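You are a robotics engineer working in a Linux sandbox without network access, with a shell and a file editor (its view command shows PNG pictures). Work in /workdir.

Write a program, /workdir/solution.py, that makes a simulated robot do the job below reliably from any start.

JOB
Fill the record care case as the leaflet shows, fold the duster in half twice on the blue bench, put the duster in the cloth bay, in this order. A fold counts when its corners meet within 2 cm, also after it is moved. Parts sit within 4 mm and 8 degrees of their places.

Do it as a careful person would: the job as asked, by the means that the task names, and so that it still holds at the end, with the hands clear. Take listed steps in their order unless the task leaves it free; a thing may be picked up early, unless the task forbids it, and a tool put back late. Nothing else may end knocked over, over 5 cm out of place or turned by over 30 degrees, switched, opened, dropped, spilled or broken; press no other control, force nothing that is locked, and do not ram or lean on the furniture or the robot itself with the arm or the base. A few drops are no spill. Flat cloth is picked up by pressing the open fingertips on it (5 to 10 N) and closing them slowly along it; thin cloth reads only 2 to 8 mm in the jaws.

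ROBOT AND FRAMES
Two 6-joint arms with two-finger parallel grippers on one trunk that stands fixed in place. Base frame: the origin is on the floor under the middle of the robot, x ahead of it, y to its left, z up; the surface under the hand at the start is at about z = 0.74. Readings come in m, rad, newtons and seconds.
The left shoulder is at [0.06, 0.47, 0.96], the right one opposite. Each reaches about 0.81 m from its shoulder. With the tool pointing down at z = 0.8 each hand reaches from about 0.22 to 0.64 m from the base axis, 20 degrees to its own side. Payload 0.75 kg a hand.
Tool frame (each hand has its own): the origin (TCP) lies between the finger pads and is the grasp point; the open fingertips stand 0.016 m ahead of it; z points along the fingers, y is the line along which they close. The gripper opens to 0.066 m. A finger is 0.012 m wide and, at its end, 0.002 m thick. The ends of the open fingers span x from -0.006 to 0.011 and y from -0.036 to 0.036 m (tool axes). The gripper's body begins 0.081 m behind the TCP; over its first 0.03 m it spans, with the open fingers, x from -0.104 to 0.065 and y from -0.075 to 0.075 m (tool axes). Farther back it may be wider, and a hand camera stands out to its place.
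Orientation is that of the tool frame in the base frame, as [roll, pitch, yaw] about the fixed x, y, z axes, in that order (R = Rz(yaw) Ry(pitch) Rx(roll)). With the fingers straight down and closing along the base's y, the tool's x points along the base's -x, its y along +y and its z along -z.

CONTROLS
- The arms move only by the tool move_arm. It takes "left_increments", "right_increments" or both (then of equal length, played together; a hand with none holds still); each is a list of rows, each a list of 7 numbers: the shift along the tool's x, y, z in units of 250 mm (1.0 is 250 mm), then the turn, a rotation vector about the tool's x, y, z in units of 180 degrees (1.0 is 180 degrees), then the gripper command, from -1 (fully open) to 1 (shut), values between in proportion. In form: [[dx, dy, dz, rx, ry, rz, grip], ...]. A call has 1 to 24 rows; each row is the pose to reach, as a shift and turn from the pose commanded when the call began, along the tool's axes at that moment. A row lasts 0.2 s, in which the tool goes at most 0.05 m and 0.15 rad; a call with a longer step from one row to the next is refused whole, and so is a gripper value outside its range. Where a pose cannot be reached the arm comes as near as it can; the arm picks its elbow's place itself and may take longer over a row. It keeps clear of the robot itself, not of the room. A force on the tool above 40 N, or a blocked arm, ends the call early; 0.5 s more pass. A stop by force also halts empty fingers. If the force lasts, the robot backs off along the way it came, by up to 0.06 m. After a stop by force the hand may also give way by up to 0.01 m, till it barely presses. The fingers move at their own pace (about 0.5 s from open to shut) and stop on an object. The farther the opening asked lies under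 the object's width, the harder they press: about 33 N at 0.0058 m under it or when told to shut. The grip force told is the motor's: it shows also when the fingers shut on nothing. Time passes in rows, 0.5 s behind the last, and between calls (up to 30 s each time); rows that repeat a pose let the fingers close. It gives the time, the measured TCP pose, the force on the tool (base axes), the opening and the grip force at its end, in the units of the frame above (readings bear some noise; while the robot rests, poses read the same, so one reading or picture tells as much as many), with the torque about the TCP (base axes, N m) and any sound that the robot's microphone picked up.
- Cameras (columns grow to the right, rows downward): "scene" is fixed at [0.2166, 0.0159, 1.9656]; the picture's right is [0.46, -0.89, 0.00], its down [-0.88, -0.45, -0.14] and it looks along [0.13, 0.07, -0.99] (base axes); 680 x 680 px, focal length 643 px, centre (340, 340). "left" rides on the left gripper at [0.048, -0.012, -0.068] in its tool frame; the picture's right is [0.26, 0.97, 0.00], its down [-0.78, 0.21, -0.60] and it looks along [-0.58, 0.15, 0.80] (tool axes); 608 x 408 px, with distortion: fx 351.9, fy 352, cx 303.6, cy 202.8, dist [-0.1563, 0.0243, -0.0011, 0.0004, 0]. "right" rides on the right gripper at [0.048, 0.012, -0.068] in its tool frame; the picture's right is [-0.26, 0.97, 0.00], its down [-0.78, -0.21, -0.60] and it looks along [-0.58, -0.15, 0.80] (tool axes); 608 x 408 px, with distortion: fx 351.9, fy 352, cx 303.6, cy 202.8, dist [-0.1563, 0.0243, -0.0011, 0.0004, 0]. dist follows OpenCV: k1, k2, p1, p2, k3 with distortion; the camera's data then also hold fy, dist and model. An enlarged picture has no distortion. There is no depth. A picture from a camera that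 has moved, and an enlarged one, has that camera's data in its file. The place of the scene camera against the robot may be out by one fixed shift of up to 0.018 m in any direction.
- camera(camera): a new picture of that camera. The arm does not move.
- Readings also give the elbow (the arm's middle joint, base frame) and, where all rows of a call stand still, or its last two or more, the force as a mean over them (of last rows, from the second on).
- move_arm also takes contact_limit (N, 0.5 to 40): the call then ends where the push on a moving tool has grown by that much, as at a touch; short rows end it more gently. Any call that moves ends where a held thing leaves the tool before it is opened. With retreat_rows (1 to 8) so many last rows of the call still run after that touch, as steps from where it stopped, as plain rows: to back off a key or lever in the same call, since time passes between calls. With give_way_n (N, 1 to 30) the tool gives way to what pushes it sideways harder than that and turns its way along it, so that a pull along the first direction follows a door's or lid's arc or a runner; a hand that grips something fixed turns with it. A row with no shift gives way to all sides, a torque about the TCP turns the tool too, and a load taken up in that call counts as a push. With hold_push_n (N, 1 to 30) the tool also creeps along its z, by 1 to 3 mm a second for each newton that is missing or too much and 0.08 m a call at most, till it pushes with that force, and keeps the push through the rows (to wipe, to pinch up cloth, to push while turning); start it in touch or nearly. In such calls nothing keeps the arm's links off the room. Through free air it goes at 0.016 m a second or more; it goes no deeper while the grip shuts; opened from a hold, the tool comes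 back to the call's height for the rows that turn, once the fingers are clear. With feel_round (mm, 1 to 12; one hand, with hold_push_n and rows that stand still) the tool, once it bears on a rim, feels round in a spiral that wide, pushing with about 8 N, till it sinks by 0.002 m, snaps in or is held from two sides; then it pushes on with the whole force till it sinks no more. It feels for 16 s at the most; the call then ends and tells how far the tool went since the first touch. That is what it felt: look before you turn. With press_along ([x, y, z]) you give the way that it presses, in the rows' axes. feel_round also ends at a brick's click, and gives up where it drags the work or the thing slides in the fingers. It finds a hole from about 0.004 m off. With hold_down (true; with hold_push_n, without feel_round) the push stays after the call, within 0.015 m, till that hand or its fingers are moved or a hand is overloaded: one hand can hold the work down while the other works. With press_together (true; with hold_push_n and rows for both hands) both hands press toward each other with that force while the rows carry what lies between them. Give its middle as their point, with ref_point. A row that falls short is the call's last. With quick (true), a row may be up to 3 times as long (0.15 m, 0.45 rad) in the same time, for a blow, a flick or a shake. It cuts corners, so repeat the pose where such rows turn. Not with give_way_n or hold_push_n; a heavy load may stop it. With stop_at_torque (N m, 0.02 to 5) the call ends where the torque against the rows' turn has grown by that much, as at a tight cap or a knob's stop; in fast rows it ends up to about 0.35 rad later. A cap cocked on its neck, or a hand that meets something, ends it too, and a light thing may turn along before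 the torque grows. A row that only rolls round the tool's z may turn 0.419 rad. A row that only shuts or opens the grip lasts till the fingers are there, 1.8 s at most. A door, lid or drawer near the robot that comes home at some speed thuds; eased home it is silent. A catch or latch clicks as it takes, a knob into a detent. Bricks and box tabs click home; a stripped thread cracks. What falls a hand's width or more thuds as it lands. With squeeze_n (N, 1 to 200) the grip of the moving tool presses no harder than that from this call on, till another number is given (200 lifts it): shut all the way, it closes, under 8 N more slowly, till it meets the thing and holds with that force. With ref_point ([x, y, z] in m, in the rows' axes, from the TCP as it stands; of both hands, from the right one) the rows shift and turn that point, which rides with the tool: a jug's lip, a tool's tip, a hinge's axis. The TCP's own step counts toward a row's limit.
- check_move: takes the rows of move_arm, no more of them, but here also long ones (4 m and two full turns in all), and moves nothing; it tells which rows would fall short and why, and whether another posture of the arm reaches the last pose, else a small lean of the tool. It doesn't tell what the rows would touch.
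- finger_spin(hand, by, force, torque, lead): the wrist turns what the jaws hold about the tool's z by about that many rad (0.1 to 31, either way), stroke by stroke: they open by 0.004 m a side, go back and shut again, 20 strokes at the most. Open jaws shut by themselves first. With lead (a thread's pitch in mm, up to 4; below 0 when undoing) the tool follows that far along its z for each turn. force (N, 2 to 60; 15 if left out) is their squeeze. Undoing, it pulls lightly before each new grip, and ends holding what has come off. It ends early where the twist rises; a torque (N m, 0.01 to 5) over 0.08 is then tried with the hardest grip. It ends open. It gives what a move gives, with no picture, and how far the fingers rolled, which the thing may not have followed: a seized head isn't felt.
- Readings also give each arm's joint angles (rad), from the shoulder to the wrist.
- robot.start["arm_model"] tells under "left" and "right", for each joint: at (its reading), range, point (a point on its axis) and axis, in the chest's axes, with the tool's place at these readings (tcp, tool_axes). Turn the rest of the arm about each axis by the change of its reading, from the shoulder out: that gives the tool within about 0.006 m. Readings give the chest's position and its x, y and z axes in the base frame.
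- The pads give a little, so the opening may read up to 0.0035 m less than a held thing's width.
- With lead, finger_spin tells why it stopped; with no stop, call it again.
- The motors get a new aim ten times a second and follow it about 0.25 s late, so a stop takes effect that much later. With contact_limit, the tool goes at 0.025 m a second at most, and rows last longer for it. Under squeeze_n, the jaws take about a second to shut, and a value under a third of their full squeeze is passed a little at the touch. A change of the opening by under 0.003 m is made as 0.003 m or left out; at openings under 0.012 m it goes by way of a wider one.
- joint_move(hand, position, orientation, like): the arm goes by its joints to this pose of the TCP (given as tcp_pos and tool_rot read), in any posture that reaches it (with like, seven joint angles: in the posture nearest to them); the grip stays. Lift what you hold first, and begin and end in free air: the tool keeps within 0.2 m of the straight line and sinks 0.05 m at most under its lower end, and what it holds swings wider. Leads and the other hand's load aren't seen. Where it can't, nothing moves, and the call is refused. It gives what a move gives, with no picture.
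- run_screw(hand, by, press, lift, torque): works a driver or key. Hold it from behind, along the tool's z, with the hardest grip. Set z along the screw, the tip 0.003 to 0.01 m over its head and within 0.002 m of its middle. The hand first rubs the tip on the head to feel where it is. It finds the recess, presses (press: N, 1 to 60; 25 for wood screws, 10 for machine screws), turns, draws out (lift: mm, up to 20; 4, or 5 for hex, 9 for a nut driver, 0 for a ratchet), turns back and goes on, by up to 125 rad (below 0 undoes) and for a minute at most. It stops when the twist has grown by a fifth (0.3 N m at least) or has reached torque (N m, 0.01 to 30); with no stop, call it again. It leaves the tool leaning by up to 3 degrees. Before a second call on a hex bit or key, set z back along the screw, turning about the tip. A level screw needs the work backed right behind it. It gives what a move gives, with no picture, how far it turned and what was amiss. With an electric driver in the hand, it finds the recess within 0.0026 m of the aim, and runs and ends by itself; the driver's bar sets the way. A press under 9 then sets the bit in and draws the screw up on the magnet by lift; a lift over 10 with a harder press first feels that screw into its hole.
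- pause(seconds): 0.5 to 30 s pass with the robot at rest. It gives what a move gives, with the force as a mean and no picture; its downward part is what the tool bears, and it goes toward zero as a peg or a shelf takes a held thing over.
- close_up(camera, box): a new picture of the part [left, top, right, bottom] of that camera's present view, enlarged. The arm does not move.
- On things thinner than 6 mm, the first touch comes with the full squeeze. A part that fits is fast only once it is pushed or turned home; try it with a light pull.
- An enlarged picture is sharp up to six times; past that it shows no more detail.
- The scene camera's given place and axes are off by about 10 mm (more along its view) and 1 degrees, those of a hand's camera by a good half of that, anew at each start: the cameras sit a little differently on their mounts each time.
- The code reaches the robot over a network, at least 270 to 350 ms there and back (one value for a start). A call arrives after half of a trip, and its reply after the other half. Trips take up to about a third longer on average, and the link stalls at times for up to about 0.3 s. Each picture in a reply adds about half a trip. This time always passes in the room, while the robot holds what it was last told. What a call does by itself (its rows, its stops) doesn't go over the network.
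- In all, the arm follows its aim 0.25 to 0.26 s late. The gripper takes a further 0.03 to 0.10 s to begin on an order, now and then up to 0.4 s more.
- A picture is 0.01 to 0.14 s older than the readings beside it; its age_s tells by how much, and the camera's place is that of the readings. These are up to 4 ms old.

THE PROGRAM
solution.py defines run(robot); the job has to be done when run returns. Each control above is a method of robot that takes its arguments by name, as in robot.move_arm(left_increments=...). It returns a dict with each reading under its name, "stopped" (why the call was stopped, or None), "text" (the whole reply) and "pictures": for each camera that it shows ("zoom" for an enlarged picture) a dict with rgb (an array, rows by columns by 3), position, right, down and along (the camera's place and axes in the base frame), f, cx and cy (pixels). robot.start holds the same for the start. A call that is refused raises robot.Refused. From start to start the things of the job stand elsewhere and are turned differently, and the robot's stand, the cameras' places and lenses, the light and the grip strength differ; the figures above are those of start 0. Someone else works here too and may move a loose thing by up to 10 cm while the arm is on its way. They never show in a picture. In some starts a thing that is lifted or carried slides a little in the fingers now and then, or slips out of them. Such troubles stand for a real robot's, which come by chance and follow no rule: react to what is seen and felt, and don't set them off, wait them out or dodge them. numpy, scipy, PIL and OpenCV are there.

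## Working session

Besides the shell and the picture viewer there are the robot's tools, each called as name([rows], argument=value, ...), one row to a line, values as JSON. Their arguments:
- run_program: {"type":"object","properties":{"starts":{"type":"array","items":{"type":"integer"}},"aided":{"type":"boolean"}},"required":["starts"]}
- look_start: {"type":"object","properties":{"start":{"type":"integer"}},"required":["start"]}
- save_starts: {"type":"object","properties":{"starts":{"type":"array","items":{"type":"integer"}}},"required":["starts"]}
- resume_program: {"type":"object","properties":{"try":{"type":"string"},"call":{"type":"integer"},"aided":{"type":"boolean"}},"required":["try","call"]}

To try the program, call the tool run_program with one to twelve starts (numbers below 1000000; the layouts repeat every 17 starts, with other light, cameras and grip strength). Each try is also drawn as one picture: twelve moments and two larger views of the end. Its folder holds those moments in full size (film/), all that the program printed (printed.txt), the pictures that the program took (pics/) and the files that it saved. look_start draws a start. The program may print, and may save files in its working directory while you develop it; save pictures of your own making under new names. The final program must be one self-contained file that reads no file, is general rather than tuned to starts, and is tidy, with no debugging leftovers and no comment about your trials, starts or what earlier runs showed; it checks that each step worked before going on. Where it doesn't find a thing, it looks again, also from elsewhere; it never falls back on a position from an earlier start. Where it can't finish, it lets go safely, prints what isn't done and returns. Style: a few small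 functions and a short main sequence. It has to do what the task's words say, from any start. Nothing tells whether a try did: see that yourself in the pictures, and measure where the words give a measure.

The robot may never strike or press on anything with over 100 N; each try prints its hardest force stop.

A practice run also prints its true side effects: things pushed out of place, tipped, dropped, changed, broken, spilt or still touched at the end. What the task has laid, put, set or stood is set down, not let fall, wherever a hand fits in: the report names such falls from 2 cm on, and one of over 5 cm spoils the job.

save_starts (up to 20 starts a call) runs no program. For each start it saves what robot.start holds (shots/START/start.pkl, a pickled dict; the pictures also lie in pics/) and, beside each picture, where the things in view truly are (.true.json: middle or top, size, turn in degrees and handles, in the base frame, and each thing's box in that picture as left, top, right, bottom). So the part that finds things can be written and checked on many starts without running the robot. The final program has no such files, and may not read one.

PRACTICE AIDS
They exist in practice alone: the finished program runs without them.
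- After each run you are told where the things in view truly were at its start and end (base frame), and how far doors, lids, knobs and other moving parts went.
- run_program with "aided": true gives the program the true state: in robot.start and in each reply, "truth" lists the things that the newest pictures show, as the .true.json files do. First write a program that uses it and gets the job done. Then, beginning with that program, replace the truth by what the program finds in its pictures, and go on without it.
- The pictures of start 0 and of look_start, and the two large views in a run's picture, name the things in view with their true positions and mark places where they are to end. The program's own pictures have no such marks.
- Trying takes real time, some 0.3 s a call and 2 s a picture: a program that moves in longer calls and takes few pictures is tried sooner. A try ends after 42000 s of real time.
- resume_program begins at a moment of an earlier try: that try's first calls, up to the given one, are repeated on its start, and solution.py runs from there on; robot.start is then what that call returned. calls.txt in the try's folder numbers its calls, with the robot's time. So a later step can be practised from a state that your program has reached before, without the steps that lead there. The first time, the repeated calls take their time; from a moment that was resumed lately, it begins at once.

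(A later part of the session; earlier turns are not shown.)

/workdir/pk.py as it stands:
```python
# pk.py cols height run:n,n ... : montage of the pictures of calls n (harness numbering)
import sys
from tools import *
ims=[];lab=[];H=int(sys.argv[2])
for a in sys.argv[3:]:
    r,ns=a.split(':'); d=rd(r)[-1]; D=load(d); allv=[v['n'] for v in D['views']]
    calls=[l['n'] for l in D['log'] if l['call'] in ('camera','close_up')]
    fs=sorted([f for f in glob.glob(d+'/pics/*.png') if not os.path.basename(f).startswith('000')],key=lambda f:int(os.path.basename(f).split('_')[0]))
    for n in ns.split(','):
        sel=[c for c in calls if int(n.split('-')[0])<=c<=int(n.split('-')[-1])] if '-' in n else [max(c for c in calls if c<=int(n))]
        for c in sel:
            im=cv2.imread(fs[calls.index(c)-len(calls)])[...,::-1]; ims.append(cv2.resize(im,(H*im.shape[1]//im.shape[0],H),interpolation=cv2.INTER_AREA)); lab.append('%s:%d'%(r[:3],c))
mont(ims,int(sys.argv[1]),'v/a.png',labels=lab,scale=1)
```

View /workdir/v/a.png

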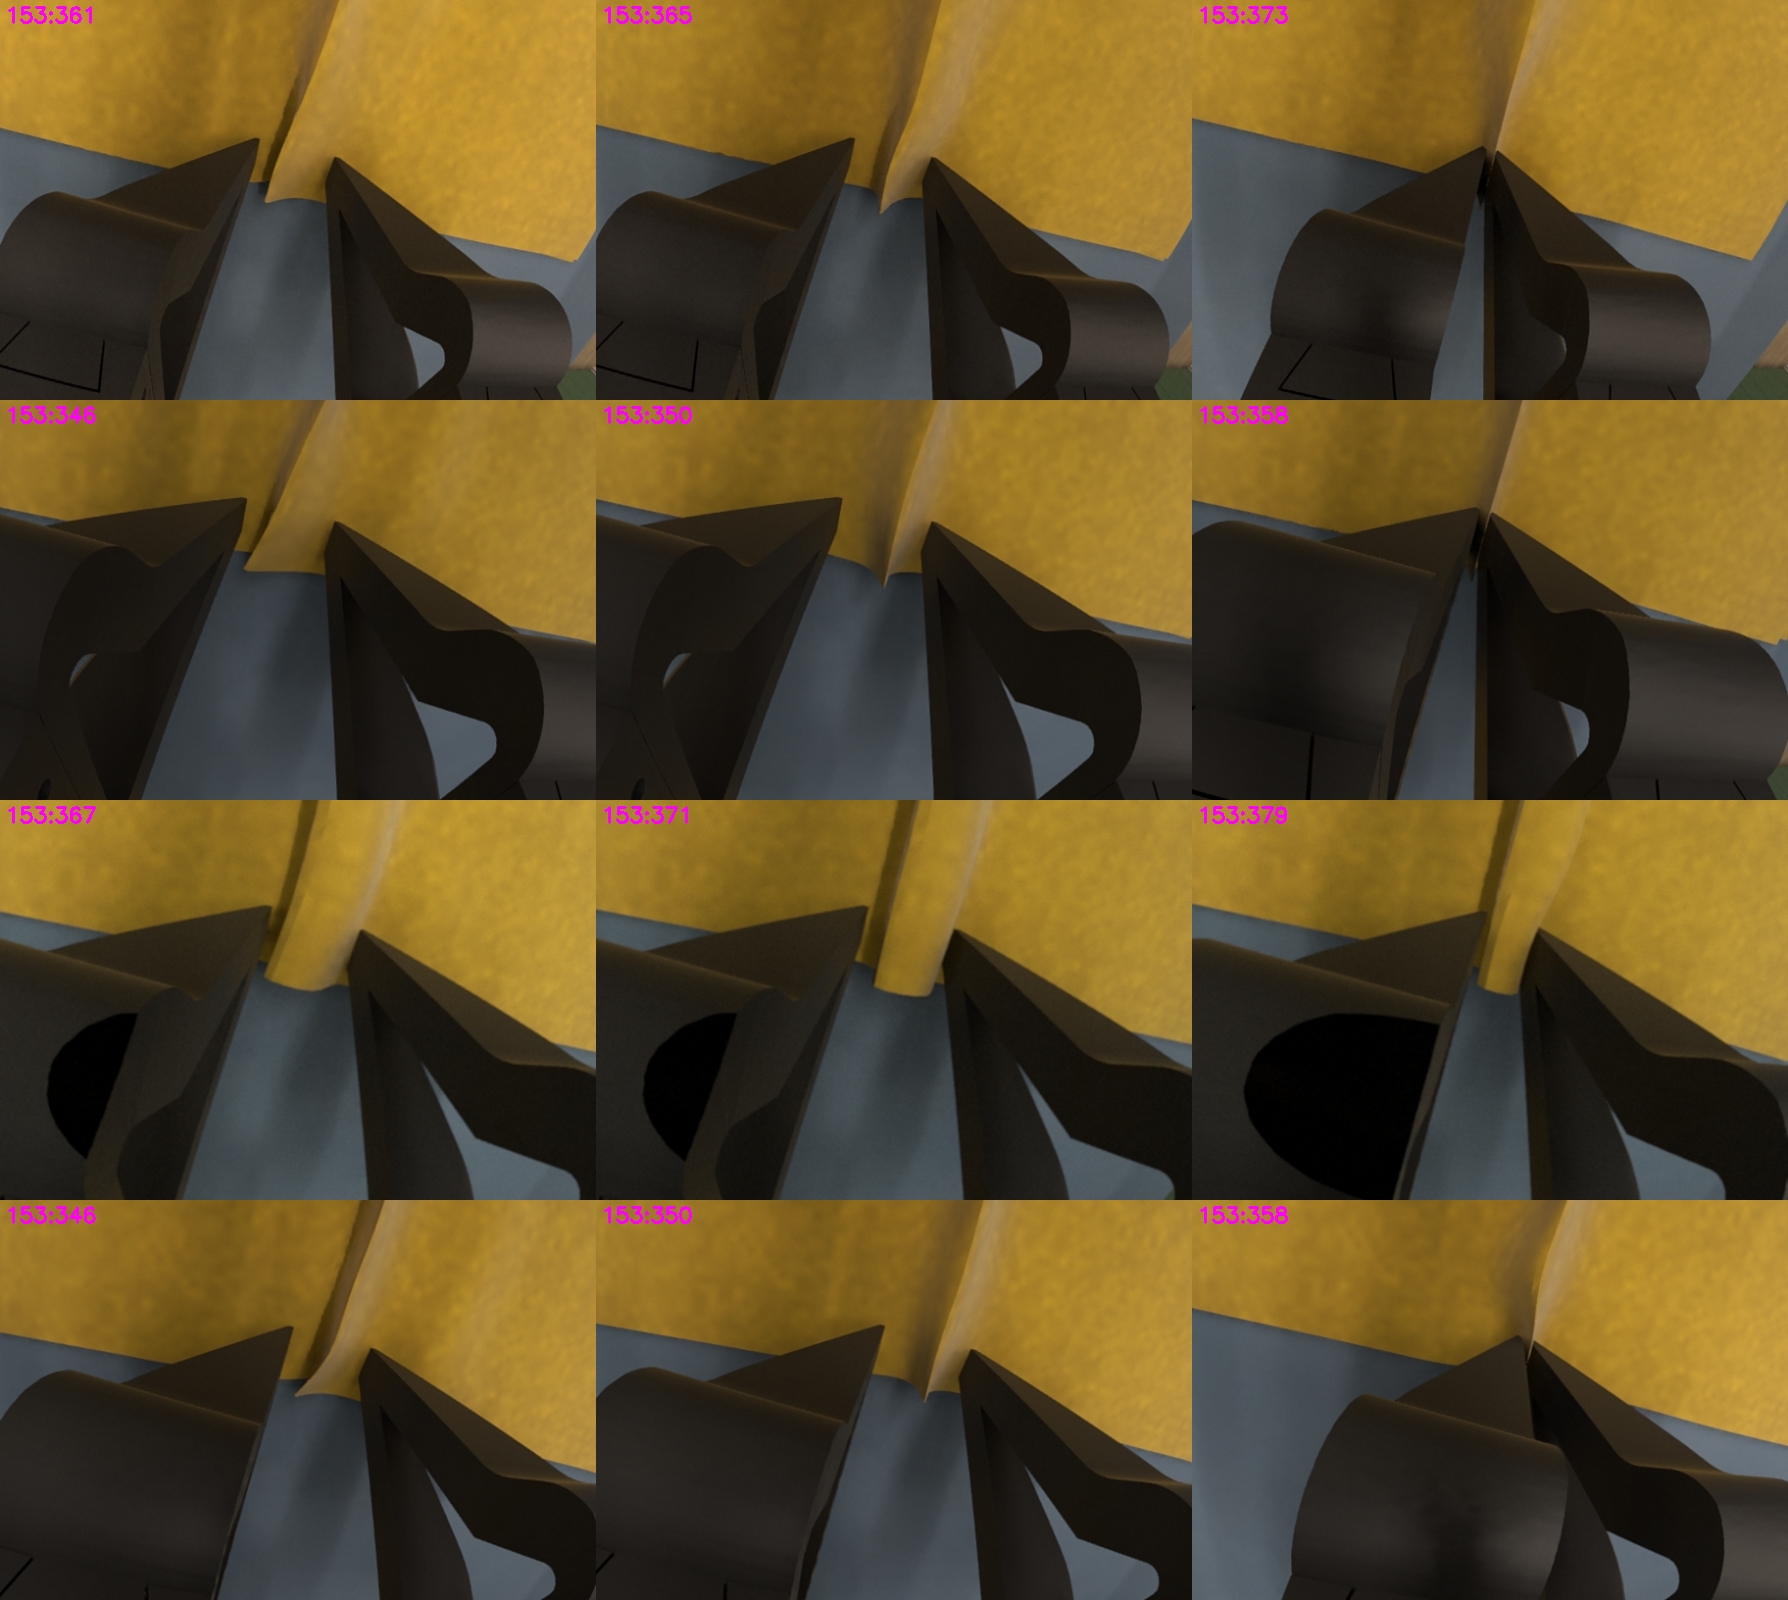

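```bash
cd /workdir && cat src/40_plan.py src/50_pack.py
```

```text
# ---------------------------------------------------------------- planning a move

EASE = 0.003  # how far each finger opens to let go
PAD = np.array([0.0025, 0, 0.016])  # between the fingertips
BODY = np.vstack([  # the undersides of the rail, the motor and the camera, in the tool frame
    grid(np.linspace(-0.03, 0.034, 7), np.linspace(-0.075, 0.075, 15), [-0.065]),
    grid(np.linspace(-0.105, -0.04, 7), np.linspace(-0.075, 0.075, 15), [-0.081]),
    grid([-0.105, 0.065], np.linspace(-0.075, 0.075, 15), [-0.081, -0.11]),
    grid([0.045, 0.056, 0.067], np.linspace(-0.025, 0.025, 5), [-0.066])])


@cache
def hand_points(opening):
    """Points all over the gripper, in the tool frame."""
    points = [BODY]
    for share in np.linspace(0, 1, 11) ** 1.3:
        half = np.array([0.0085 + 0.0215 * share, 0.0015 + 0.0125 * share])
        ring = np.vstack([outline(half, 0, 0.007)[0], grid((-1, 1), (-1, 1)) * half]) + (PAD[0], opening / 2 + half[1])
        points += [lift(ring * (1, side), PAD[2] - 0.061 * share) for side in (-1, 1)]
    return np.vstack(points)


def hand_room(scene, T, opening, part):
    """How far the gripper at T stays from everything but this part."""
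    points = apply(T, hand_points(round(opening, 3)))
    return min(scene.clearance(points, [part]), points[:len(BODY), 2].min() - BENCH - FLOOR)


def crowding(room):
    return np.inf if room < 0.0015 else 60 * max(0.009 - room, 0) + 2 * max(0.03 - room, 0)


def strain(arm, T):
    """How awkward it is for the arm to work at T and above it."""
    if not (arm.reaches(T) and arm.reaches(raised(T, 0.05))):
        return np.inf
    q = arm.joints(T)
    return 0.1 * q[3] ** 2 + 0.02 * q[5] ** 2 + max(0.95 - q[2], 0) + max(0.7 - q[2], 0) + max(0.6 - q[4], 0)


def effort(arm, T, part):
    """How hard it is for the shoulder to lift the part at T."""
    torque = moments(arm.joints(T) + arm.errors[:6], part.load)[1]
    return np.inf if torque > 11.2 else max(torque - 10.2, 0)


Grasp = namedtuple("Grasp", "cost arm T opening held")  # held: the part in the tool frame once the jaws are shut
Move = namedtuple("Move", "cost part grasp goal put")  # put: the step that takes it to its goal


def lying(place):
    return place[2, 2] < 0.7


def grasp_pose(part, place, yaw, tilt, along, low):
    """Tool pose with the fingertips no nearer than low to the part's foot, and clear of what it lies on."""
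    touch = part.width / 2 - 0.007 if lying(place) else min(0.008, (part.band[1] - low) / 2)
    height = low + touch * np.cos(tilt) + 0.0085 * abs(np.sin(tilt))
    return place @ tool((along, 0, height), yaw, tilt) @ pose((0, 0, touch) - PAD)


def grasps(scene, arms, part, direct, lifting=True):
    """The ways to take a part where it is, the best first. As they shut, the jaws turn it by the skew.

    The tilt counts from the part's own axis, so that one which lies is taken from its top end if that can be done.
    """
    place, found = scene.places[part], []
    alongs = (0, -0.014, 0.014, -0.027, 0.027) if part.long else (0,)
    skews = (0,) if part.round else (0, -0.15, 0.15) if direct else (0, -0.15, 0.15, -0.3, 0.3, -0.45, 0.45)
    gaps = (0.009, 0.0055, EASE) if scene.astray(part) else (0.009, 0.0055)
    tilts = np.arange(0, 0.5 if direct else 2.4 if lying(place) else 0.92, 0.06)
    low = part.band[0] if direct or part.band[0] > 0.015 or scene.astray(part) else part.band[0] - 0.005
    for arm, turn, along, skew, sign in product(arms, range(part.symmetry), alongs, skews, (1, -1)[:1 + lying(place)]):
        yaw, known = 2 * np.pi * turn / part.symmetry, len(found)
        for tilt in sign * tilts:
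            T = grasp_pose(part, place, yaw + skew, tilt, along, low)
            if T[2, 2] > -0.55 or abs(T[2, 1]) > 0.25 or len(found) >= known + 6:
                continue
            cost = strain(arm, T) + abs(tilt) + 1.2 * abs(skew) + 10 * abs(along) + (effort(arm, T, part) if lifting else 0)
            cost += 0.3 * sum(np.linalg.norm(twist(inv(T) @ other) / np.repeat([0.015, 0.4], 3)) < 1 for other in scene.failed)
            for gap in gaps if cost < np.inf else ():
                opening = min(part.width / np.cos(skew) + 0.035 * abs(np.tan(skew)) + 2 * gap, OPEN)
                room = hand_room(scene, T, opening, part)
                if room > min(gap / 2, 0.003):
                    held = inv(grasp_pose(part, place, yaw, tilt, along, low)) @ place
                    found.append(Grasp(cost + crowding(room) + 40 * (0.009 - gap) + 2 * abs(T[2, 1]), arm, T, opening, held))
    return sorted(found, key=lambda grasp: grasp.cost)


def best_move(scene, part, options, goals, limit, put):
    """The best grasp and pose to set the part down at, below a limit of cost; goals are pairs of cost and pose."""
    best = Move(limit, part, None, None, put)
    for grasp, (cost, goal) in product(options[:40], goals):
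        cost += grasp.cost
        if cost < best.cost and np.linalg.norm(goal[:2, 3] - grasp.arm.foot[:2, 3]) < 0.76:
            T = goal @ inv(grasp.held)
            cost += strain(grasp.arm, T) + effort(grasp.arm, T, part)
            cost += crowding(hand_room(scene, T, part.width + 2 * EASE, part)) if cost < best.cost else 0
            best = Move(cost, part, grasp, goal, put) if cost < best.cost else best
    return best


def best_drag(scene, arms, part):
    """The best way to slide a part that is too heavy to lift where it stands toward the arm."""
    place, best = scene.places[part], Move(-0.008, part, None, None, drag)
    body = apply(place, part.mesh[:, ::3].reshape(-1, 3))
    for grasp, angle in product(grasps(scene, arms, part, False, False)[:24], np.arange(-1.2, 1.21, 0.15)):
        inward = np.r_[grasp.arm.foot[:2, 3] - place[:2, 3], 0]
        awkward = 0.005 * grasp.cost + 0.02 * max(1 - grasp.arm.joints(grasp.T)[2], 0)
        for length in np.arange(0.01, 0.2, 0.01):
            shift = pose(apply(flat(0, 0, 0, angle), length * unit(inward)))
            room = min(hand_room(scene, shift @ grasp.T, part.width + 2 * EASE, part), scene.clearance(apply(shift, body), [part]) - 0.004)
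            if room < 0.006 or not grasp.arm.reaches(shift @ grasp.T):
                break
            awkward = max(awkward, 0.012 - room)
            cost = awkward + 0.05 * length + max(np.linalg.norm(inward - shift[:3, 3]), 0.56) - np.linalg.norm(inward)
            best = Move(cost, part, grasp, shift @ place, drag) if cost < best.cost else best
    return best


def turned(place, count):
    return [place @ flat(0, 0, 0, 2 * np.pi * k / count) for k in range(count)]


def resting_places(scene, arms, part):
    """Free places in the bay and on the bench, cheapest where the arm next to the pockets can take the part well.

    One that lies can also be laid down again, with its top toward that arm.
    """
    shoulder = min((arm.foot[:3, 3] for arm in arms), key=lambda s: np.linalg.norm(s - scene.pocket(part)[:3, 3]))
    bay = apply(scene.case, lift(grid(*[np.linspace(-0.054, 0.054, 5)] * 2) + BAY[0], FLOOR))
    place, goals = scene.places[part], []
    in_bay = within(BAY, apply(inv(scene.case), place[:3, 3])) > 0 and not scene.astray(part)
    for spot in scene.bare if in_bay else np.vstack([bay, scene.bare]):
        room = scene.clearance(spot[None] + (0, 0, 0.005), [part]) - part.size
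        far, way = (np.linalg.norm((spot - point)[:2]) for point in (shoulder, place[:3, 3]))
        if room > 0.012 and way > 0.04 and 0.33 < far < 0.65:
            cost = 8 * max(0.05 - room, 0) + 6 * max(far - 0.54, 0) + way + 0.3 * (spot[2] > BENCH)
            goals += [(cost, T) for T in turned(pose(spot), 18)]
            if lying(place) and room > 0.09:
                stance = pose(spot, (0, 0, bearing(spot - shoulder) - np.pi / 2))
                goals += [(cost + 3 + abs(yaw), stance @ flat(0, 0, 0, yaw) @ next(part.stances(False))) for yaw in (0, -0.5, 0.5)]
    return sorted(goals, key=lambda goal: goal[0])


def in_the_way(scene, arms, part):
    """The loose part that stands most in the way: of the best grasp on this one, or else in the bay."""
    alone = copy(scene)
    alone.places = {other: T for other, T in scene.places.items() if other is part or scene.seated(other)}
    options, others = grasps(alone, arms, part, False, False), set(scene.places) - set(alone.places)
    if not (options and others):
        raise Unfinished("the %s is out of reach" % part.name)
    needed = apply(scene.case, [(*BAY[0], RIM)]) if grasps(scene, arms, part, False) else apply(options[0].T, hand_points(OPEN))
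    return min(others, key=lambda other: other.distance(apply(inv(scene.places[other]), needed)).min())


def plan_move(scene, arms, part):
    """The next move: the part to its pocket, else to a better place, else one that is in its way to another place."""
    pockets = [(0, T) for T in turned(scene.pocket(part), part.symmetry)]
    direct = best_move(scene, part, grasps(scene, arms, part, True), pockets, np.inf, insert)
    for _ in range(3):
        if direct.cost < 1.0:
            return direct
        moves = [best_drag(scene, arms, part)] if part.load > 2 and support(scene.case, scene.places[part][:3, 3]) == BENCH else []
        moves += [best_move(scene, part, grasps(scene, arms, part, False), resting_places(scene, arms, part), direct.cost - 0.5, set_down), direct]
        for move in moves:
            if move.grasp:
                return move
        part = in_the_way(scene, arms, part)
    raise Unfinished("there is no room for the hand at the %s" % part.name)


# ---------------------------------------------------------------- packing the case

SLIDE = 0.02  # room under a carried part, as it may slide down in the fingers
TURNS = (0, 0.4, -0.4, 0.8, -0.8, 1.3)  # of the hand, to look from other sides


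def travel(scene, arm, goal, part=None, held=None):
    """Go to a pose, up, across and down, no higher than it takes to pass over everything."""
    points = hand_points(round(arm.grip if part is None else part.width, 3))
    if part is not None:
        points = np.vstack([points, apply(held, part.mesh[::2, ::3]).reshape(-1, 3)])
    start, pace, arm.trim = arm.T, 1 / (1 + 0.5 * arm.load), np.zeros(6)
    room = 0.012 if part is None else SLIDE
    for level in BENCH + np.arange(0.015, 0.25, 0.012):
        ends = [raised(T, max(level - apply(T, points)[:, 2].min(), 0)) for T in (start, goal)]
        path = sweep(*map(arm.joints, ends), pace)
        between = [arm.place(q) for q in np.linspace(arm.joints(ends[0]), path[-1], int(3 * len(path) * pace) + 2)]
        if all(scene.clearance(cloud, [part]) > room and cloud[:, 2].min() > BENCH + room for cloud in (apply(T, points) for T in between)):
            break
    arm.follow(arm.line(start, ends[0], 0.015 * pace) + path + arm.line(ends[1], goal, 0.015 * pace))


def persist(step, *arguments):
    """Do a step that can be taken up again from wherever an arm was stopped."""
    for _ in range(3):
        with suppress(Retry):
            return step(*arguments)
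    raise Unfinished("an arm is held up")


def park(scene, arm):
    persist(travel, scene, arm, arm.parking)
    persist(arm.jump, arm.parking)


def look_at(scene, arm, point, distance, turn):
    """A view of a point between the open fingertips, from as nearly above as the hand gets; None if it cannot."""
    mount, arm.grip = MOUNTS[arm.side][:3, 3], OPEN
    for tilt in np.arange(-0.25, 0.9, 0.05):
        turned = tool((0, 0, 0), bearing(point - arm.foot[:3, 3]) + turn, tilt)
        T = pose(point - apply(turned, mount + distance * unit(PAD - mount))) @ turned
        if arm.reaches(T) and arm.joints(T)[2] > 0.7:
            persist(travel, scene, arm, T)
            return arm.look()
    return None


def inspect(scene, arms, part):
    """Look from close by how a part has come to rest, as the fixed camera cannot tell its height nor always its side."""
    guess = scene.places[part]
    middle = apply(guess, part.middle)
    arm, ray = min(arms, key=lambda arm: np.linalg.norm(arm.foot[:3, 3] - middle)), scene.whole.T[:3, 3] - middle
    if view := look_at(scene, arm, middle, 0.2, 0):
        rolls = QUARTER_TURN * np.array([(0, 0, 0), (1, 0, 0), (2, 0, 0), (3, 0, 0), (0, 1, 0), (0, 3, 0)])
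        guesses = [pose(z * ray / ray[2]) @ guess @ about(part.middle, roll) for z in np.arange(-0.01, 0.035, 0.008) for roll in rolls]
        fits = [fit_part(view, part, T, 0.006, 0.2, rise=0.005) for T in guesses]
        T, match = max(fits, key=lambda fit: fit[1])
        lowest = min(apply(T, part.mesh).reshape(-1, 3), key=lambda point: point[2])
        gap = lowest[2] - support(scene.case, lowest)
        if match > LIKELY:
            scene.places[part] = raised(T, -gap) if abs(gap) < 0.004 else T
        park(scene, arm)


def survey(scene, arms, lost=None):
    """Look where everything stands; what the fixed camera does not show is looked for with the hands' cameras."""
    middle = apply(scene.case, (0.15, 0, 0))
    view = scene.zoom(middle, 0.38)
    scene.find_case(view)
    scene.find_leaflet(view)
    scene.find_bare(view)
    missing = scene.find_parts(view, PARTS)
    for turn, arm in product(TURNS, arms):
        if missing and (view := look_at(scene, arm, middle, 0.42, turn)):
            missing = scene.find_parts(view, missing)
            park(scene, arm)
    if missing:
        raise Unfinished("the %s was not found" % missing[0].name)
    for part in PARTS:
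        if scene.astray(part) or part is lost:
            inspect(scene, arms, part)


def see_part(scene, arm, part, guess):
    """The part on its surface as the hand camera sees it now."""
    T, match = fit_part(scene.unblocked(arm.look(), part, guess), part, guess, 0.004, rise=0.001)
    if match < LIKELY or np.linalg.norm(T[:3, 3] - guess[:3, 3]) > 0.008:
        raise Retry("the %s is not where it was" % part.name)
    return T


def see_held(view, arm, part, held):
    """The part in the tool frame, also where it has clearly slid or pivoted in the fingers."""
    view, points = without(view, {}), apply(held, part.mesh).reshape(-1, 3)
    hide(view, apply(arm.T, points[np.abs(points[:, 1]) < part.width / 2 + 0.002]), 0)
    tilt = 0.06 if part.long else 0.015
    fits = [(0, *fit_part(view, part, arm.T @ held, 0.002, tilt, rise=0.001))]
    fits += [(0.15, *fit_part(view, part, raised(arm.T @ held, z), 0.0015, tilt, rise=0.003)) for z in np.arange(-0.02, 0.018, 0.004)]
    fits += [(0.3, *fit_part(view, part, arm.T @ about(PAD, (0, turn, 0)) @ held, 0.002, 0.06, rise=0.002)) for turn in (-0.4, -0.2, 0.2, 0.4)]
    _, T, match = max(fits, key=lambda fit: fit[2] - fit[0])
    if match < 0.5 or abs(arm.opening - part.width) > 0.005:
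        raise Retry("the %s has slipped in the fingers" % part.name)
    return inv(arm.T) @ T


def see_case(scene, view, guess, places):
    """The case as the hand camera sees it now, if enough of it shows beside these parts."""
    view = without(view, places)
    if len(edge_pixels(view, case_edges, guess)[0]) < 60:
        return guess
    case, share, _ = fit_case(view, guess, (0.003, 0.003, 0.002, 0.006, 0.006, 0.01), (12, 8, 5, 3, 2, 2))
    if share < 0.5:
        raise Retry("the case is not where it was")
    return case


def see_seated(view, part, home):
    """A part that was let go in its pocket: there, unless it clearly stands higher or askew."""
    settled = fit_part(view, part.sunk(), home, 0.002, 0.02, rise=0.0005)
    perches = [fit_part(view, part.sunk(), raised(home, z), 0.002, 0.1, rise=0.002) for z in (0.004, 0.008, DEPTH)]
    T, match = max(perches, key=lambda fit: fit[1])
    return T if match > settled[1] + 0.15 and (T[2, 3] > home[2, 3] + 0.0035 or T[2, 2] < UPRIGHT) else home


def take(scene, part, grasp):
    """Shut the jaws on a part, looking at it again on the way."""
    arm, place = grasp.arm, scene.places[part]
    relative, arm.grip = inv(place) @ grasp.T, grasp.opening
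    rise = apply(place, part.mesh)[..., 2].max() + 0.012 - apply(grasp.T, hand_points(OPEN))[:, 2].min()
    backs = [pose(rise * (np.array([0, 0, 1]) - share * np.r_[grasp.T[:2, 2], 0])) for share in (1, 0.5, 0)]
    back = max(backs, key=lambda back: min(hand_room(scene, blend(np.eye(4), back, k) @ grasp.T, grasp.opening, part) for k in (0.3, 0.6, 1)).clip(max=0.007))
    travel(scene, arm, back @ grasp.T)
    seen = see_part(scene, arm, part, place)
    T = raised(seen, place[2, 3] - seen[2, 3]) @ relative
    arm.settle(back @ T, blend(np.eye(4), back, 0.7) @ T, 0.002)
    arm.settle(blend(np.eye(4), back, 0.7) @ T, T, 0.0018)
    arm.stay([part.width + 0.004, 0, 0, 0])
    if abs(arm.opening - part.width) > 0.005:
        raise Retry("the jaws missed the %s" % part.name)
    arm.load = part.load
    return inv(arm.T) @ T @ grasp.held


def let_go(scene, arm, part):
    arm.load = 0.0
    arm.follow([arm.q])
    arm.stay([part.width + 2 * EASE] * 3)
    arm.move(raised(arm.T, 0.035), step=0.008)


def set_down(scene, arm, part, held, goal):
    """Stand the held part on the bench or in the bay."""
    travel(scene, arm, raised(goal, SLIDE) @ inv(held), part, held)
    T = goal @ inv(see_held(arm.look(), arm, part, held))
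    arm.lower(raised(T, 0.012), raised(T, -0.001))
    scene.places[part] = goal
    let_go(scene, arm, part)


def drag(scene, arm, part, held, goal):
    """Slide the held part over the bench."""
    arm.load = part.load / 2
    try:
        arm.move(pose(np.r_[(goal - arm.T @ held)[:2, 3], 0]) @ arm.T, step=0.004)
    finally:
        scene.places[part] = arm.T @ held
    let_go(scene, arm, part)


def nearest_turn(part, goal, T):
    """The goal, turned about its axis as much like T as the part's shape allows."""
    turn, step = heading(inv(goal) @ T), 2 * np.pi / part.symmetry
    return goal @ flat(0, 0, 0, turn if part.round else step * np.round(turn / step))


def shifted(T, ahead, aside, up):
    """The tool pose T shifted on the level, across and along its closing line, and up."""
    left = unit(T[:3, 1] * (1, 1, 0))
    return pose(ahead * np.cross(left, (0, 0, 1)) + aside * left + (0, 0, up)) @ T


def sink(arm, T, bottom):
    """Lower a part into its pocket, from where T has it on the floor; tells whether it went in.

    One that catches with its edge tips in; it is then pushed on toward its lower end.
    """
    if arm.lower(raised(T, DEPTH + 0.01), raised(T, DEPTH - 0.0055))[2] > 0.003:
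        return False
    return any(arm.lower(shifted(T, ahead, 0, DEPTH - 0.0055 + abs(ahead)), shifted(T, ahead / 2, 0, bottom))[2] < 0.0035
               for ahead in (0, 0.0025, -0.0025))


def insert(scene, arm, part, held, goal):
    """Bring the held part over its pocket by what the hand camera sees, and feel round till it goes in."""
    case, local = scene.case, inv(scene.case) @ goal
    others = {other: inv(case) @ T for other, T in scene.places.items() if other is not part}
    travel(scene, arm, raised(goal, DEPTH + SLIDE) @ inv(held), part, held)
    for ahead, aside in np.array([(3, 0), (11, 0), (-6, 0), (3, 9), (3, -9), (3, 0), (19, 0), (-14, 0)]) / 10000:
        view = arm.look()
        held = see_held(view, arm, part, held)
        case = see_case(scene, view, case, {**{other: case @ T for other, T in others.items()}, part: arm.T @ held})
        T = shifted(nearest_turn(part, case @ local, arm.T @ held) @ inv(held), ahead, aside, 0)
        bottom = max(FOAM + 0.0005 - apply(inv(case) @ T, hand_points(round(part.width, 3)))[:, 2].min(), -0.001)
        if bottom > DEPTH / 2 or hand_room(scene, T, part.width, part) < -0.002:
            raise Retry("the %s cannot go in as it is held" % part.name)
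        arm.settle(raised(T, DEPTH + 0.015), raised(T, DEPTH + 0.004), 0.0006)
        if sink(arm, T, bottom):
            scene.places[part] = goal
            let_go(scene, arm, part)
            view = arm.look()
            case = see_case(scene, view, case, {other: case @ T for other, T in {**others, part: local}.items()})
            scene.places[part] = scene.case @ inv(case) @ see_seated(view, part, case @ local)
            return
        arm.move(raised(T, DEPTH + 0.012), step=0.004)
    raise Retry("the %s does not go in" % part.name)


def withdraw(scene, arms, move, held):
    """After a step has failed: set down a part that is still held, by feel as it may have slid, and let go."""
    arm, part = move.grasp.arm, move.part
    if held is not None and arm.grip == 0 and arm.opening > 0.005:
        T = scene.places[part] @ inv(held)
        if np.linalg.norm((arm.T - T)[:2, 3]) > 0.008:
            goal = best_move(scene, part, [move.grasp], resting_places(scene, arms, part), np.inf, set_down).goal
            T = T if goal is None else goal @ inv(held)
            travel(scene, arm, raised(T, 2 * SLIDE), part, inv(T) @ raised(T @ held, -SLIDE))
        for height in np.arange(0, arm.T[2, 3] - T[2, 3], 0.008)[::-1]:
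            if arm.lower(arm.T, raised(T, height))[2] > 0.005:
                break
        scene.places[part] = T @ held
    let_go(scene, arm, part)


def pack(scene, arms):
    """Put the parts in their pockets, in the order of the leaflet."""
    lost = None
    for _ in range(40):
        survey(scene, arms, lost)
        waiting = [part for part in PARTS if not scene.seated(part)]
        if not waiting:
            return
        move, held, lost = plan_move(scene, arms, waiting[0]), None, None
        try:
            held = take(scene, move.part, move.grasp)
            move.put(scene, move.grasp.arm, move.part, held, move.goal)
        except Retry:
            scene.failed.append(move.grasp.T)
            persist(withdraw, scene, arms, move, held)
            lost = None if held is None else move.part
        park(scene, move.grasp.arm)
    raise Unfinished("the %s is not in its pocket" % waiting[0].name)
```

```bash
cd /workdir && cat src/35_scene.py; tail -n 32 runs/153_start186/notes.txt | cut -c1-220; echo; tail -n 32 runs/153_start180/notes.txt | cut -c1-220 | grep -v "^ "
```

```text
# ---------------------------------------------------------------- what stands where

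SURE, LIKELY = 1.1, 0.85  # least match for a part to count as seen: anywhere, and where it is expected
UPRIGHT = np.cos(np.radians(8))


def hide(view, points, hidden=1):
    """Mark what lies in and just round these points' outline as not seen, or as seen."""
    pixels = np.clip(view.project(points.reshape(-1, 3)), -3000, 3000).astype(np.int32)
    hull = cv2.convexHull(pixels)
    cv2.fillConvexPoly(view.hidden, hull, hidden)
    cv2.polylines(view.hidden, [hull], True, hidden, 5 if hidden else 13)


def without(view, places):
    """A copy of the view in which these parts are blanked out."""
    other = copy(view)
    other.hidden = view.hidden.copy()
    for part, T in places.items():
        hide(other, apply(T, part.mesh))
    return other


def shows_bench(view, points):
    """Whether the view shows the bare bench at a table of points."""
    pixels = view.project(points)
    return (np.abs(view.tints(pixels)) < (0.08, 0.08, 0.4)).all(-1) & view.shows(pixels)


def blue_map(view, xs, ys):
    return shows_bench(view, lift(grid(xs, ys), BENCH).reshape(len(xs), len(ys), 3)).astype(np.uint8)


def bench_edge(view, case):
    """How far ahead of the robot the bench begins."""
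    xs = np.arange(0.1, 0.5, 0.002)
    blue = cv2.morphologyEx(blue_map(view, xs, case[1, 3] + np.arange(-0.2, 0.7, 0.004)), cv2.MORPH_OPEN, np.ones((7, 5)))
    return np.quantile(xs[blue.argmax(0)][blue.any(0)], 0.7)


class Scene:
    """The case, the parts and the leaflet, as the fixed camera shows them once it is levelled on the case."""

    def __init__(self, robot):
        self.robot, self.places = robot, {}
        self.failed = []  # grasps that have come to nothing
        self.whole = self.latest = View(robot.camera(camera="scene")["pictures"]["scene"])
        guess = match_case(self.whole, (0.45, -0.1), 0.45, np.radians(np.arange(-180, 180, 4)))
        view = self.zoom(guess[:3, 3], 0.23)
        seen, share, _ = fit_case(view, guess, sigma=(0.02, 0.02, 0.02, 0.02, 0.02, 0.1))
        if share < 0.6:
            raise Unfinished("the case was not found")
        self.case = flat(seen[0, 3], seen[1, 3], BENCH, heading(seen))
        self.whole.T = self.case @ inv(seen) @ view.T
        self.edge = bench_edge(self.whole, self.case)

    def zoom(self, point, half):
        """An enlarged picture of what lies within half of a point."""
        size = np.array(self.whole.rgb.shape[1::-1])
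        reach = min(half * self.whole.focal[0] / np.linalg.norm(point - self.whole.T[:3, 3]), size.min() / 2 - 2)
        middle = np.clip(self.whole.project(np.asarray(point)), reach, size - reach)
        box = np.r_[middle - reach, middle + reach].round().astype(int).tolist()
        view = View(self.robot.close_up(camera="scene", box=box)["pictures"]["zoom"])
        view.T = self.whole.T
        return view

    def pocket(self, part):
        return self.case @ flat(*POCKETS[part.name][0], FLOOR, np.pi / 2)

    def seated(self, part):
        if part not in self.places:
            return False
        off = inv(self.pocket(part)) @ self.places[part]
        return np.linalg.norm(off[:3, 3]) < 0.0035 and off[2, 2] > UPRIGHT and (part.round or np.cos(part.symmetry * heading(off)) > 0.85)

    def astray(self, part):
        """Whether it has toppled, or rests on the foam or on a wall of the case."""
        T = inv(self.case) @ self.places[part]
        free = max(outside(CASE, 0, T[:3, 3]), within(BAY, T[:3, 3])) > part.width / 2 - 0.003
        return not self.seated(part) and not (free and T[2, 2] > UPRIGHT)

    def find_case(self, view):
        """Follow the case if it has been moved, with the parts in it."""
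        planar, before = (0.01, 0.01, 1e-5, 1e-5, 1e-5, 0.05), self.case
        case, share, _ = fit_case(without(view, self.places), before, planar, (6, 4, 2.5, 1.5))
        if share < 0.6:
            guess = match_case(view, before[:2, 3], 0.16, heading(before) + np.radians(np.arange(-60, 61, 3)))
            case, share, _ = fit_case(view, guess, planar)
        if share < 0.4:
            raise Unfinished("the case was not found")
        self.case = case
        for part, T in self.places.items():
            if support(before, T[:3, 3]) > BENCH:
                self.places[part] = case @ inv(before) @ T

    def find_leaflet(self, view):
        """The outline of the leaflet on the bench: the largest patch of paper beyond the case."""
        cell, self.leaflet = 0.004, None
        xs, ys = np.arange(0.3, 1.0, cell), self.case[1, 3] + np.arange(-0.6, 0.6, cell)
        points = lift(grid(xs, ys), BENCH)
        pixels = view.project(points).reshape(len(xs), len(ys), 2)
        tints = view.tints(pixels)
        paper = (tints[..., 2] > 0.25) & (np.abs(tints[..., :2] - (0.2, -0.25)) < (0.1, 0.15)).all(-1) & view.shows(pixels)
        paper &= (outside(CASE, 0.04, apply(inv(self.case), points)) > 0).reshape(paper.shape)
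        paper = cv2.morphologyEx(paper.astype(np.uint8), cv2.MORPH_CLOSE, np.ones((3, 3)))
        cv2.drawContours(paper, cv2.findContours(paper, cv2.RETR_EXTERNAL, cv2.CHAIN_APPROX_NONE)[0], -1, 1, -1)
        paper = cv2.morphologyEx(paper, cv2.MORPH_OPEN, cv2.getStructuringElement(cv2.MORPH_ELLIPSE, (13, 13)))
        patches = cv2.findContours(paper, cv2.RETR_EXTERNAL, cv2.CHAIN_APPROX_NONE)[0]
        if patches:
            self.leaflet = ConvexHull(max(patches, key=cv2.contourArea)[:, 0, ::-1] * cell + (xs[0], ys[0])).equations

    def find_bare(self, view):
        """Spots with nothing but blue bench round them."""
        cell = 0.004
        xs, ys = np.arange(0.2, 0.75, cell), self.case[1, 3] + np.arange(-0.5, 0.5, cell)
        blue = cv2.erode(blue_map(view, xs, ys), np.ones((21, 21)), borderValue=0)
        self.bare = lift(grid(xs[::6], ys[::6]), BENCH)[blue[::6, ::6].ravel() > 0]

    def off_leaflet(self, points):
        return np.ones(len(points)) if self.leaflet is None else (lift(points[:, :2], 1) @ self.leaflet.T).max(1)

    def unblocked(self, view, part, T):
        """The view without the other parts that stand nearer to its camera than this one does at T."""
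        def far(place):
            return np.linalg.norm((place - view.T)[:2, 3])

        return without(view, {other: place for other, place in self.places.items() if other is not part and far(place) < far(T)})

    def find_part(self, view, part):
        """Its pose, looked for where it was, then upright elsewhere, then toppled; None if it is not seen."""
        others = {other: T for other, T in self.places.items() if other is not part}

        def free(points):
            gaps = [np.linalg.norm(points[:, :2] - apply(T, other.middle)[:2], axis=1) - 0.015 for other, T in others.items()]
            return np.min(gaps + [self.off_leaflet(points)], axis=0) > 0

        def fit(T, tilt=1e-5):
            sunk = T[2, 2] > 0.9 and within(TRAY, apply(inv(self.case), T[:3, 3])) > 0 and T[2, 3] < BENCH + FOAM - 0.003
            return fit_part(self.unblocked(view, part, T), part.sunk() if sunk else part, T, 0.001 if sunk else 0.006, tilt)

        if self.seated(part) and fit(self.places[part])[1] > LIKELY:
            return self.places[part]
        fits = [fit(self.places[part])] if part in self.places else []
        for upright, tilt in ((True, 1e-5), (False, 0.15)):
            if not any(match > SURE for _, match in fits):
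                fits += [fit(T, tilt) for T in search_part(view, part, self.case, free, upright)]
        T, match = max(fits, key=lambda pair: pair[1], default=(None, 0))
        expected = part in self.places and np.linalg.norm((T - self.places[part])[:3, 3]) < 0.008
        return T if match > (LIKELY if expected else SURE) else None

    def find_parts(self, view, parts):
        """Note where these parts are; gives those that the view does not show."""
        missing = []
        for part in parts:
            T = self.find_part(view, part)
            if T is None:
                missing.append(part)
            else:
                self.places[part] = T
        return missing

    def clearance(self, points, ignore=()):
        """The least distance from these points to the case's walls, the leaflet and the parts."""
        local = apply(inv(self.case), points)
        walls = np.max([outside(CASE, 0, local), within(TRAY, local), within(BAY, local), local[:, 2] - RIM], axis=0)
        gaps = [walls.min(), (self.off_leaflet(points) + 0.3 * local[:, 2]).min() - 0.008]
        return min(gaps + [part.distance(apply(inv(T), points)).min() for part, T in self.places.items() if part not in ignore])
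[140 356]   jaws 35.4 35.2
[141 358]   move [0.7 0.8 2.5] z 76.4 F [ 0.3 -0.3 -0.1]
[142 358]  case [0. 0. 0.] tilt 0.0 share 0.78
[142 358] SEATED ssp True m 1.04 [ 0.8  0.3 -0.3] perch 0.96 [ 1.3 -0.8  2.7] 4.8
[146 367] SURVEY [('bl', [0.0, -0.0]), ('sa', [0.0, 0.0]), ('rw', [0.0, 0.0]), ('ssp', [0.0, -0.0])] case [ 379.  -151.8] 0.4
[146 367] PLAN rb set_down left cost 1.25 tilt 30.9 at [552.7  55.5] to [378.4 -67.8 746. ] q [-61.  54.  64.  19.  35. -35.]
[149 376]  see_part [ 0.9 -1.2  1.2] m 1.69 TRUE-ERR [1.5, 0.3, 1.0]
[150 379]   lower [-1.1  0.   1.1] z 52.0 F [-7.4  3.5 -0.2]
[151 382]   lower [ 0.1 -0.2  0.7] z 28.1 F [ 0.9 -0.9 -1.8]
[152 384]   jaws 0 30.8
[153 388] REPLY move_arm stopped in row 9 (left hand): the held thing left the tool; the commanded pose is now the measured one
[153 388] RETRY rb Retry('stopped in row 9 (left hand): the held thing left the tool; the commanded pose is now the measured one' open 0.0 ['set_down', 'travel', 'follow']
[155 391]   jaws 38.0 38.0
[156 394]   move [ 0.3  0.  -2.9] z 121.0 F [-5.6  5.3 -2.1]
[166 421] INSPECT rb [522.2  31.3 757.2] (89.0, -154.0) m 1.39 was [523.1  32.4 754.8] (0.0, -158.0) true [522.8  32.2 755. ]
[166 421] SURVEY [('bl', [0.0, -0.0]), ('sa', [0.0, 0.0]), ('rw', [0.0, 0.0]), ('ssp', [0.0, -0.0])] case [ 379.  -151.8] 0.4
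[166 421] Traceback (most recent call last):
  File "solution.py", line 1760, in run
    step(scene, arms)
    ~~~~^^^^^^^^^^^^^
  File "solution.py", line 1339, in pack
    move, held, lost = plan_move(scene, arms, waiting[0]), None, None
                       ~~~~~~~~~^^^^^^^^^^^^^^^^^^^^^^^^^
  File "solution.py", line 1835, in g
    r=f(*a,**k)
  File "solution.py", line 1094, in plan_move
    part = in_the_way(scene, arms, part)
  File "solution.py", line 1077, in in_the_way
    raise Unfinished("the %s is out of reach" % part.name)
<run_path>.Unfinished: the record brush is out of reach

[166 421] cpu 17.591901171

[165 453]   jaws 35.4 35.0
[166 455]   move [1.3 1.  2. ] z 74.9 F [ 2.6  2.4 -1.3]
[167 455]  case [ 0.  -0.1  0.1] tilt 0.1 share 0.96
[167 455] SEATED ssp True m 1.81 [ 0.  -0.3  0.5] perch 1.64 [ 0.1 -0.5  1.5] 1.6
[171 468] SURVEY [('bl', [0.0, -0.0]), ('sa', [0.0, 0.0]), ('rw', [0.0, 0.0]), ('ssp', [0.0, -0.0])] case [ 353.3 -153.7] 0.7
[171 468] PLAN rb set_down left cost 1.53 tilt 30.9 at [490.5  44.1] to [352.2 -69.7 746. ] q [-52.  53.  67. -26.  38.  43.]
[173 475]  see_part [ 2.6 -0.9  0.7] m 1.37 TRUE-ERR [0.8, 0.2, 0.5]
[174 478]   lower [-1.8  0.2  1.1] z 52.0 F [-11.1   7.3  -0.6]
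[175 482]   lower [-0.9  1.2 -1.3] z 26.1 F [-2.   1.  -1.5]
[176 484]   jaws 0 30.9
[177 488] REPLY move_arm stopped in row 12 (left hand): the held thing left the tool; the commanded pose is now the measured one
[177 488] RETRY rb Retry('stopped in row 12 (left hand): the held thing left the tool; the commanded pose is now the measured one open 0.0 ['set_down', 'travel', 'follow']
[179 491]   jaws 38.0 38.1
[180 493]   move [-0.2  1.2 -7.6] z 113.4 F [  8.8 -11.1  -1.5]
[192 532] INSPECT rb [418.6 -18.9 777.9] (66.0, -173.0) m 1.26 was [425.2 -14.7 760.8] (0.0, -146.0) true [417.6 -19.9 773. ]
[192 532] SURVEY [('bl', [0.0, -0.0]), ('sa', [0.0, 0.0]), ('rw', [0.0, 0.0]), ('ssp', [0.0, -0.0]), ('rb', [205.6, -146.5])] case [ 353.3 -153.7] 0.7
[192 532] Traceback (most recent call last):
<run_path>.Unfinished: the record brush is out of reach

[192 532] cpu 20.661291155999997
```

```bash
cd /workdir && grep -H "RETRY" runs/1[2-5]*/notes.txt runs/070*/notes.txt runs/091*/notes.txt | grep -v -E "cloth|runs/14[12]" | sed -E 's/notes.txt//; s/runs.//; s/; the commanded.*open/ open/' | cut -c1-170; ls -d runs/1[2-5]* | wc -l; python3 pk.py 2 600 153_start186:160-166 153_start180:184-192
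```

```text
126_start62/:[139 357] RETRY rb Retry('stopped in row 6 (left hand): the held thing left the tool open 0.0 set_down
126_start65/:[96 250] RETRY rw Retry('the record weight is not where it was') open 0.0462 take
127_start66/:[87 222] RETRY rw Retry('the record weight is not where it was') open 0.0386 take
127_start68/:[46 114] RETRY bl Retry('the bubble level is not where it was') open 0.046 take
127_start71/:[162 416] RETRY ssp Retry('the spare stylus pod does not go in') open 0.0291 insert
127_start71/:[174 454] RETRY ssp Retry('the spare stylus pod is not where it was') open 0.0471 take
127_start74/:[45 115] RETRY bl Retry('the bubble level is not where it was') open 0.046 take
127_start75/:[63 160] RETRY sa Retry('the single adapter is not where it was') open 0.0486 take
136_start79/:[104 260] RETRY rw Retry('the record weight is not where it was') open 0.0464 ['take', 'g', 'see_part']
136_start82/:[163 412] RETRY rb Retry('stopped in row 2 (left hand): the force on the tool passed its limit at 40 N (the readings are from aft open 0.0309 ['take', 'g', '
136_start84/:[137 344] RETRY ssp Retry('the spare stylus pod is not where it was') open 0.0476 ['take', 'g', 'see_part']
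136_start87/:[151 383] RETRY rw Retry('stopped in row 7 (right hand): the held thing left the tool open 0.0 ['insert', 'travel', 'follow']
136_start87/:[222 560] RETRY rb Retry('stopped in row 15 (right hand): the held thing left the tool open 0.0 ['insert', 'travel', 'follow']
136_start92/:[126 328] RETRY ssp Retry('the spare stylus pod is not where it was') open 0.0472 ['take', 'g', 'see_part']
143_start106/:[77 187] RETRY sa Retry('stopped in row 8 (right hand): the held thing left the tool open 0.0 ['insert', 'travel', 'follow']
143_start107/:[112 273] RETRY rw Retry('the jaws missed the record weight') open 0.0 ['take']
143_start109/:[124 320] RETRY ssp Retry('the spare stylus pod is not where it was') open 0.0475 ['take', 'g', 'see_part']
143_start109/:[189 480] RETRY ssp Retry('the spare stylus pod does not go in') open 0.0296 ['insert']
143_start115/:[152 370] RETRY rb Retry('the record brush has slipped in the fingers') open 0.0315 ['set_down', 'g', 'see_held']
144_start116/:[175 441] RETRY rb Retry('stopped in row 13 (right hand): the held thing left the tool open 0.0 ['insert', 'travel', 'follow']
144_start117/:[197 498] RETRY rb Retry('stopped in row 5 (right hand): the held thing left the tool open 0.0 ['insert', 'travel', 'follow']
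144_start119/:[47 107] RETRY bl Retry('the bubble level is not where it was') open 0.0461 ['take', 'g', 'see_part']
144_start119/:[57 128] RETRY bl Retry('the bubble level is not where it was') open 0.0461 ['take', 'g', 'see_part']
144_start119/:[67 150] RETRY bl Retry('the bubble level is not where it was') open 0.0461 ['take', 'g', 'see_part']
144_start119/:[77 172] RETRY bl Retry('the bubble level is not where it was') open 0.0461 ['take', 'g', 'see_part']
144_start119/:[87 194] RETRY bl Retry('the bubble level is not where it was') open 0.0461 ['take', 'g', 'see_part']
144_start123/:[117 291] RETRY rw Retry('the record weight is not where it was') open 0.0462 ['take', 'g', 'see_part']
144_start126/:[67 159] RETRY sa Retry('the single adapter is not where it was') open 0.0485 ['take', 'g', 'see_part']
146_start130/:[75 186] RETRY sa Retry('stopped in row 6 (right hand): the held thing left the tool open 0.0 ['insert', 'travel', 'follow']
149_start136/:[49 122] RETRY bl Retry('the bubble level is not where it was') open 0.046 ['take', 'g', 'see_part']
149_start139/:[156 385] RETRY rb Retry('the record brush is not where it was') open 0.066 ['take', 'g', 'see_part']
149_start141/:[90 215] RETRY rw Retry('the record weight is not where it was') open 0.0466 ['take', 'g', 'see_part']
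149_start144/:[48 117] RETRY bl Retry('the bubble level is not where it was') open 0.046 ['take', 'g', 'see_part']
149_start145/:[116 289] RETRY rw Retry('the record weight is not where it was') open 0.0458 ['take', 'g', 'see_part']
150_start149/:[72 178] RETRY sa Retry('stopped in row 5 (right hand): the held thing left the tool open 0.0 ['insert', 'travel', 'follow']
150_start153/:[107 266] RETRY rw Retry('stopped in row 13 (right hand): the held thing left the tool open 0.0 ['insert', 'travel', 'follow']
150_start156/:[104 258] RETRY rw Retry('the record weight is not where it was') open 0.0462 ['take', 'g', 'see_part']
150_start156/:[222 567] RETRY rb Retry('the jaws missed the record brush') open 0.0 ['take']
150_start156/:[238 612] RETRY rb Retry('the record brush is not where it was') open 0.0381 ['take', 'g', 'see_part']
150_start156/:[257 665] RETRY rb Retry('the jaws missed the record brush') open 0.0 ['take']
151_start160/:[143 370] RETRY rb Retry('the record brush is not where it was') open 0.0432 ['take', 'g', 'see_part']
151_start162/:[146 373] RETRY ssp Retry('the spare stylus pod is not where it was') open 0.0474 ['take', 'g', 'see_part']
152_start167/:[102 246] RETRY rw Retry('the record weight is not where it was') open 0.0466 ['take', 'g', 'see_part']
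152_start168/:[103 246] RETRY rw Retry('the record weight is not where it was') open 0.0388 ['take', 'g', 'see_part']
152_start171/:[111 281] RETRY rw Retry('stopped in row 6 (right hand): the held thing left the tool open 0.0 ['insert', 'travel', 'follow']
152_start175/:[218 533] RETRY rb Retry('the record brush is not where it was') open 0.0499 ['take', 'g', 'see_part']
153_start180/:[177 488] RETRY rb Retry('stopped in row 12 (left hand): the held thing left the tool open 0.0 ['set_down', 'travel', 'follow']
153_start186/:[153 388] RETRY rb Retry('stopped in row 9 (left hand): the held thing left the tool open 0.0 ['set_down', 'travel', 'follow']
070_start13/:[138 359] RETRY rb Retry('the record brush is not where it was') open 0.0619 take
070_start14/:[166 419] RETRY rb Retry('the record brush is not where it was') open 0.0659 take
070_start7/:[136 361] RETRY rb Retry('the record brush is not where it was') open 0.0431 take
070_start9/:[121 326] RETRY ssp Retry('the jaws missed the spare stylus pod') open 0.0 take
091_start0/:[189 461] RETRY ssp Retry('the spare stylus pod does not go in') open 0.0293 insert
091_start6/:[115 288] RETRY rw Retry('stopped in row 7 (right hand): the held thing left the tool open 0.0 insert
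091_start7/:[133 358] RETRY rb Retry('the record brush is not where it was') open 0.0431 take
160
```

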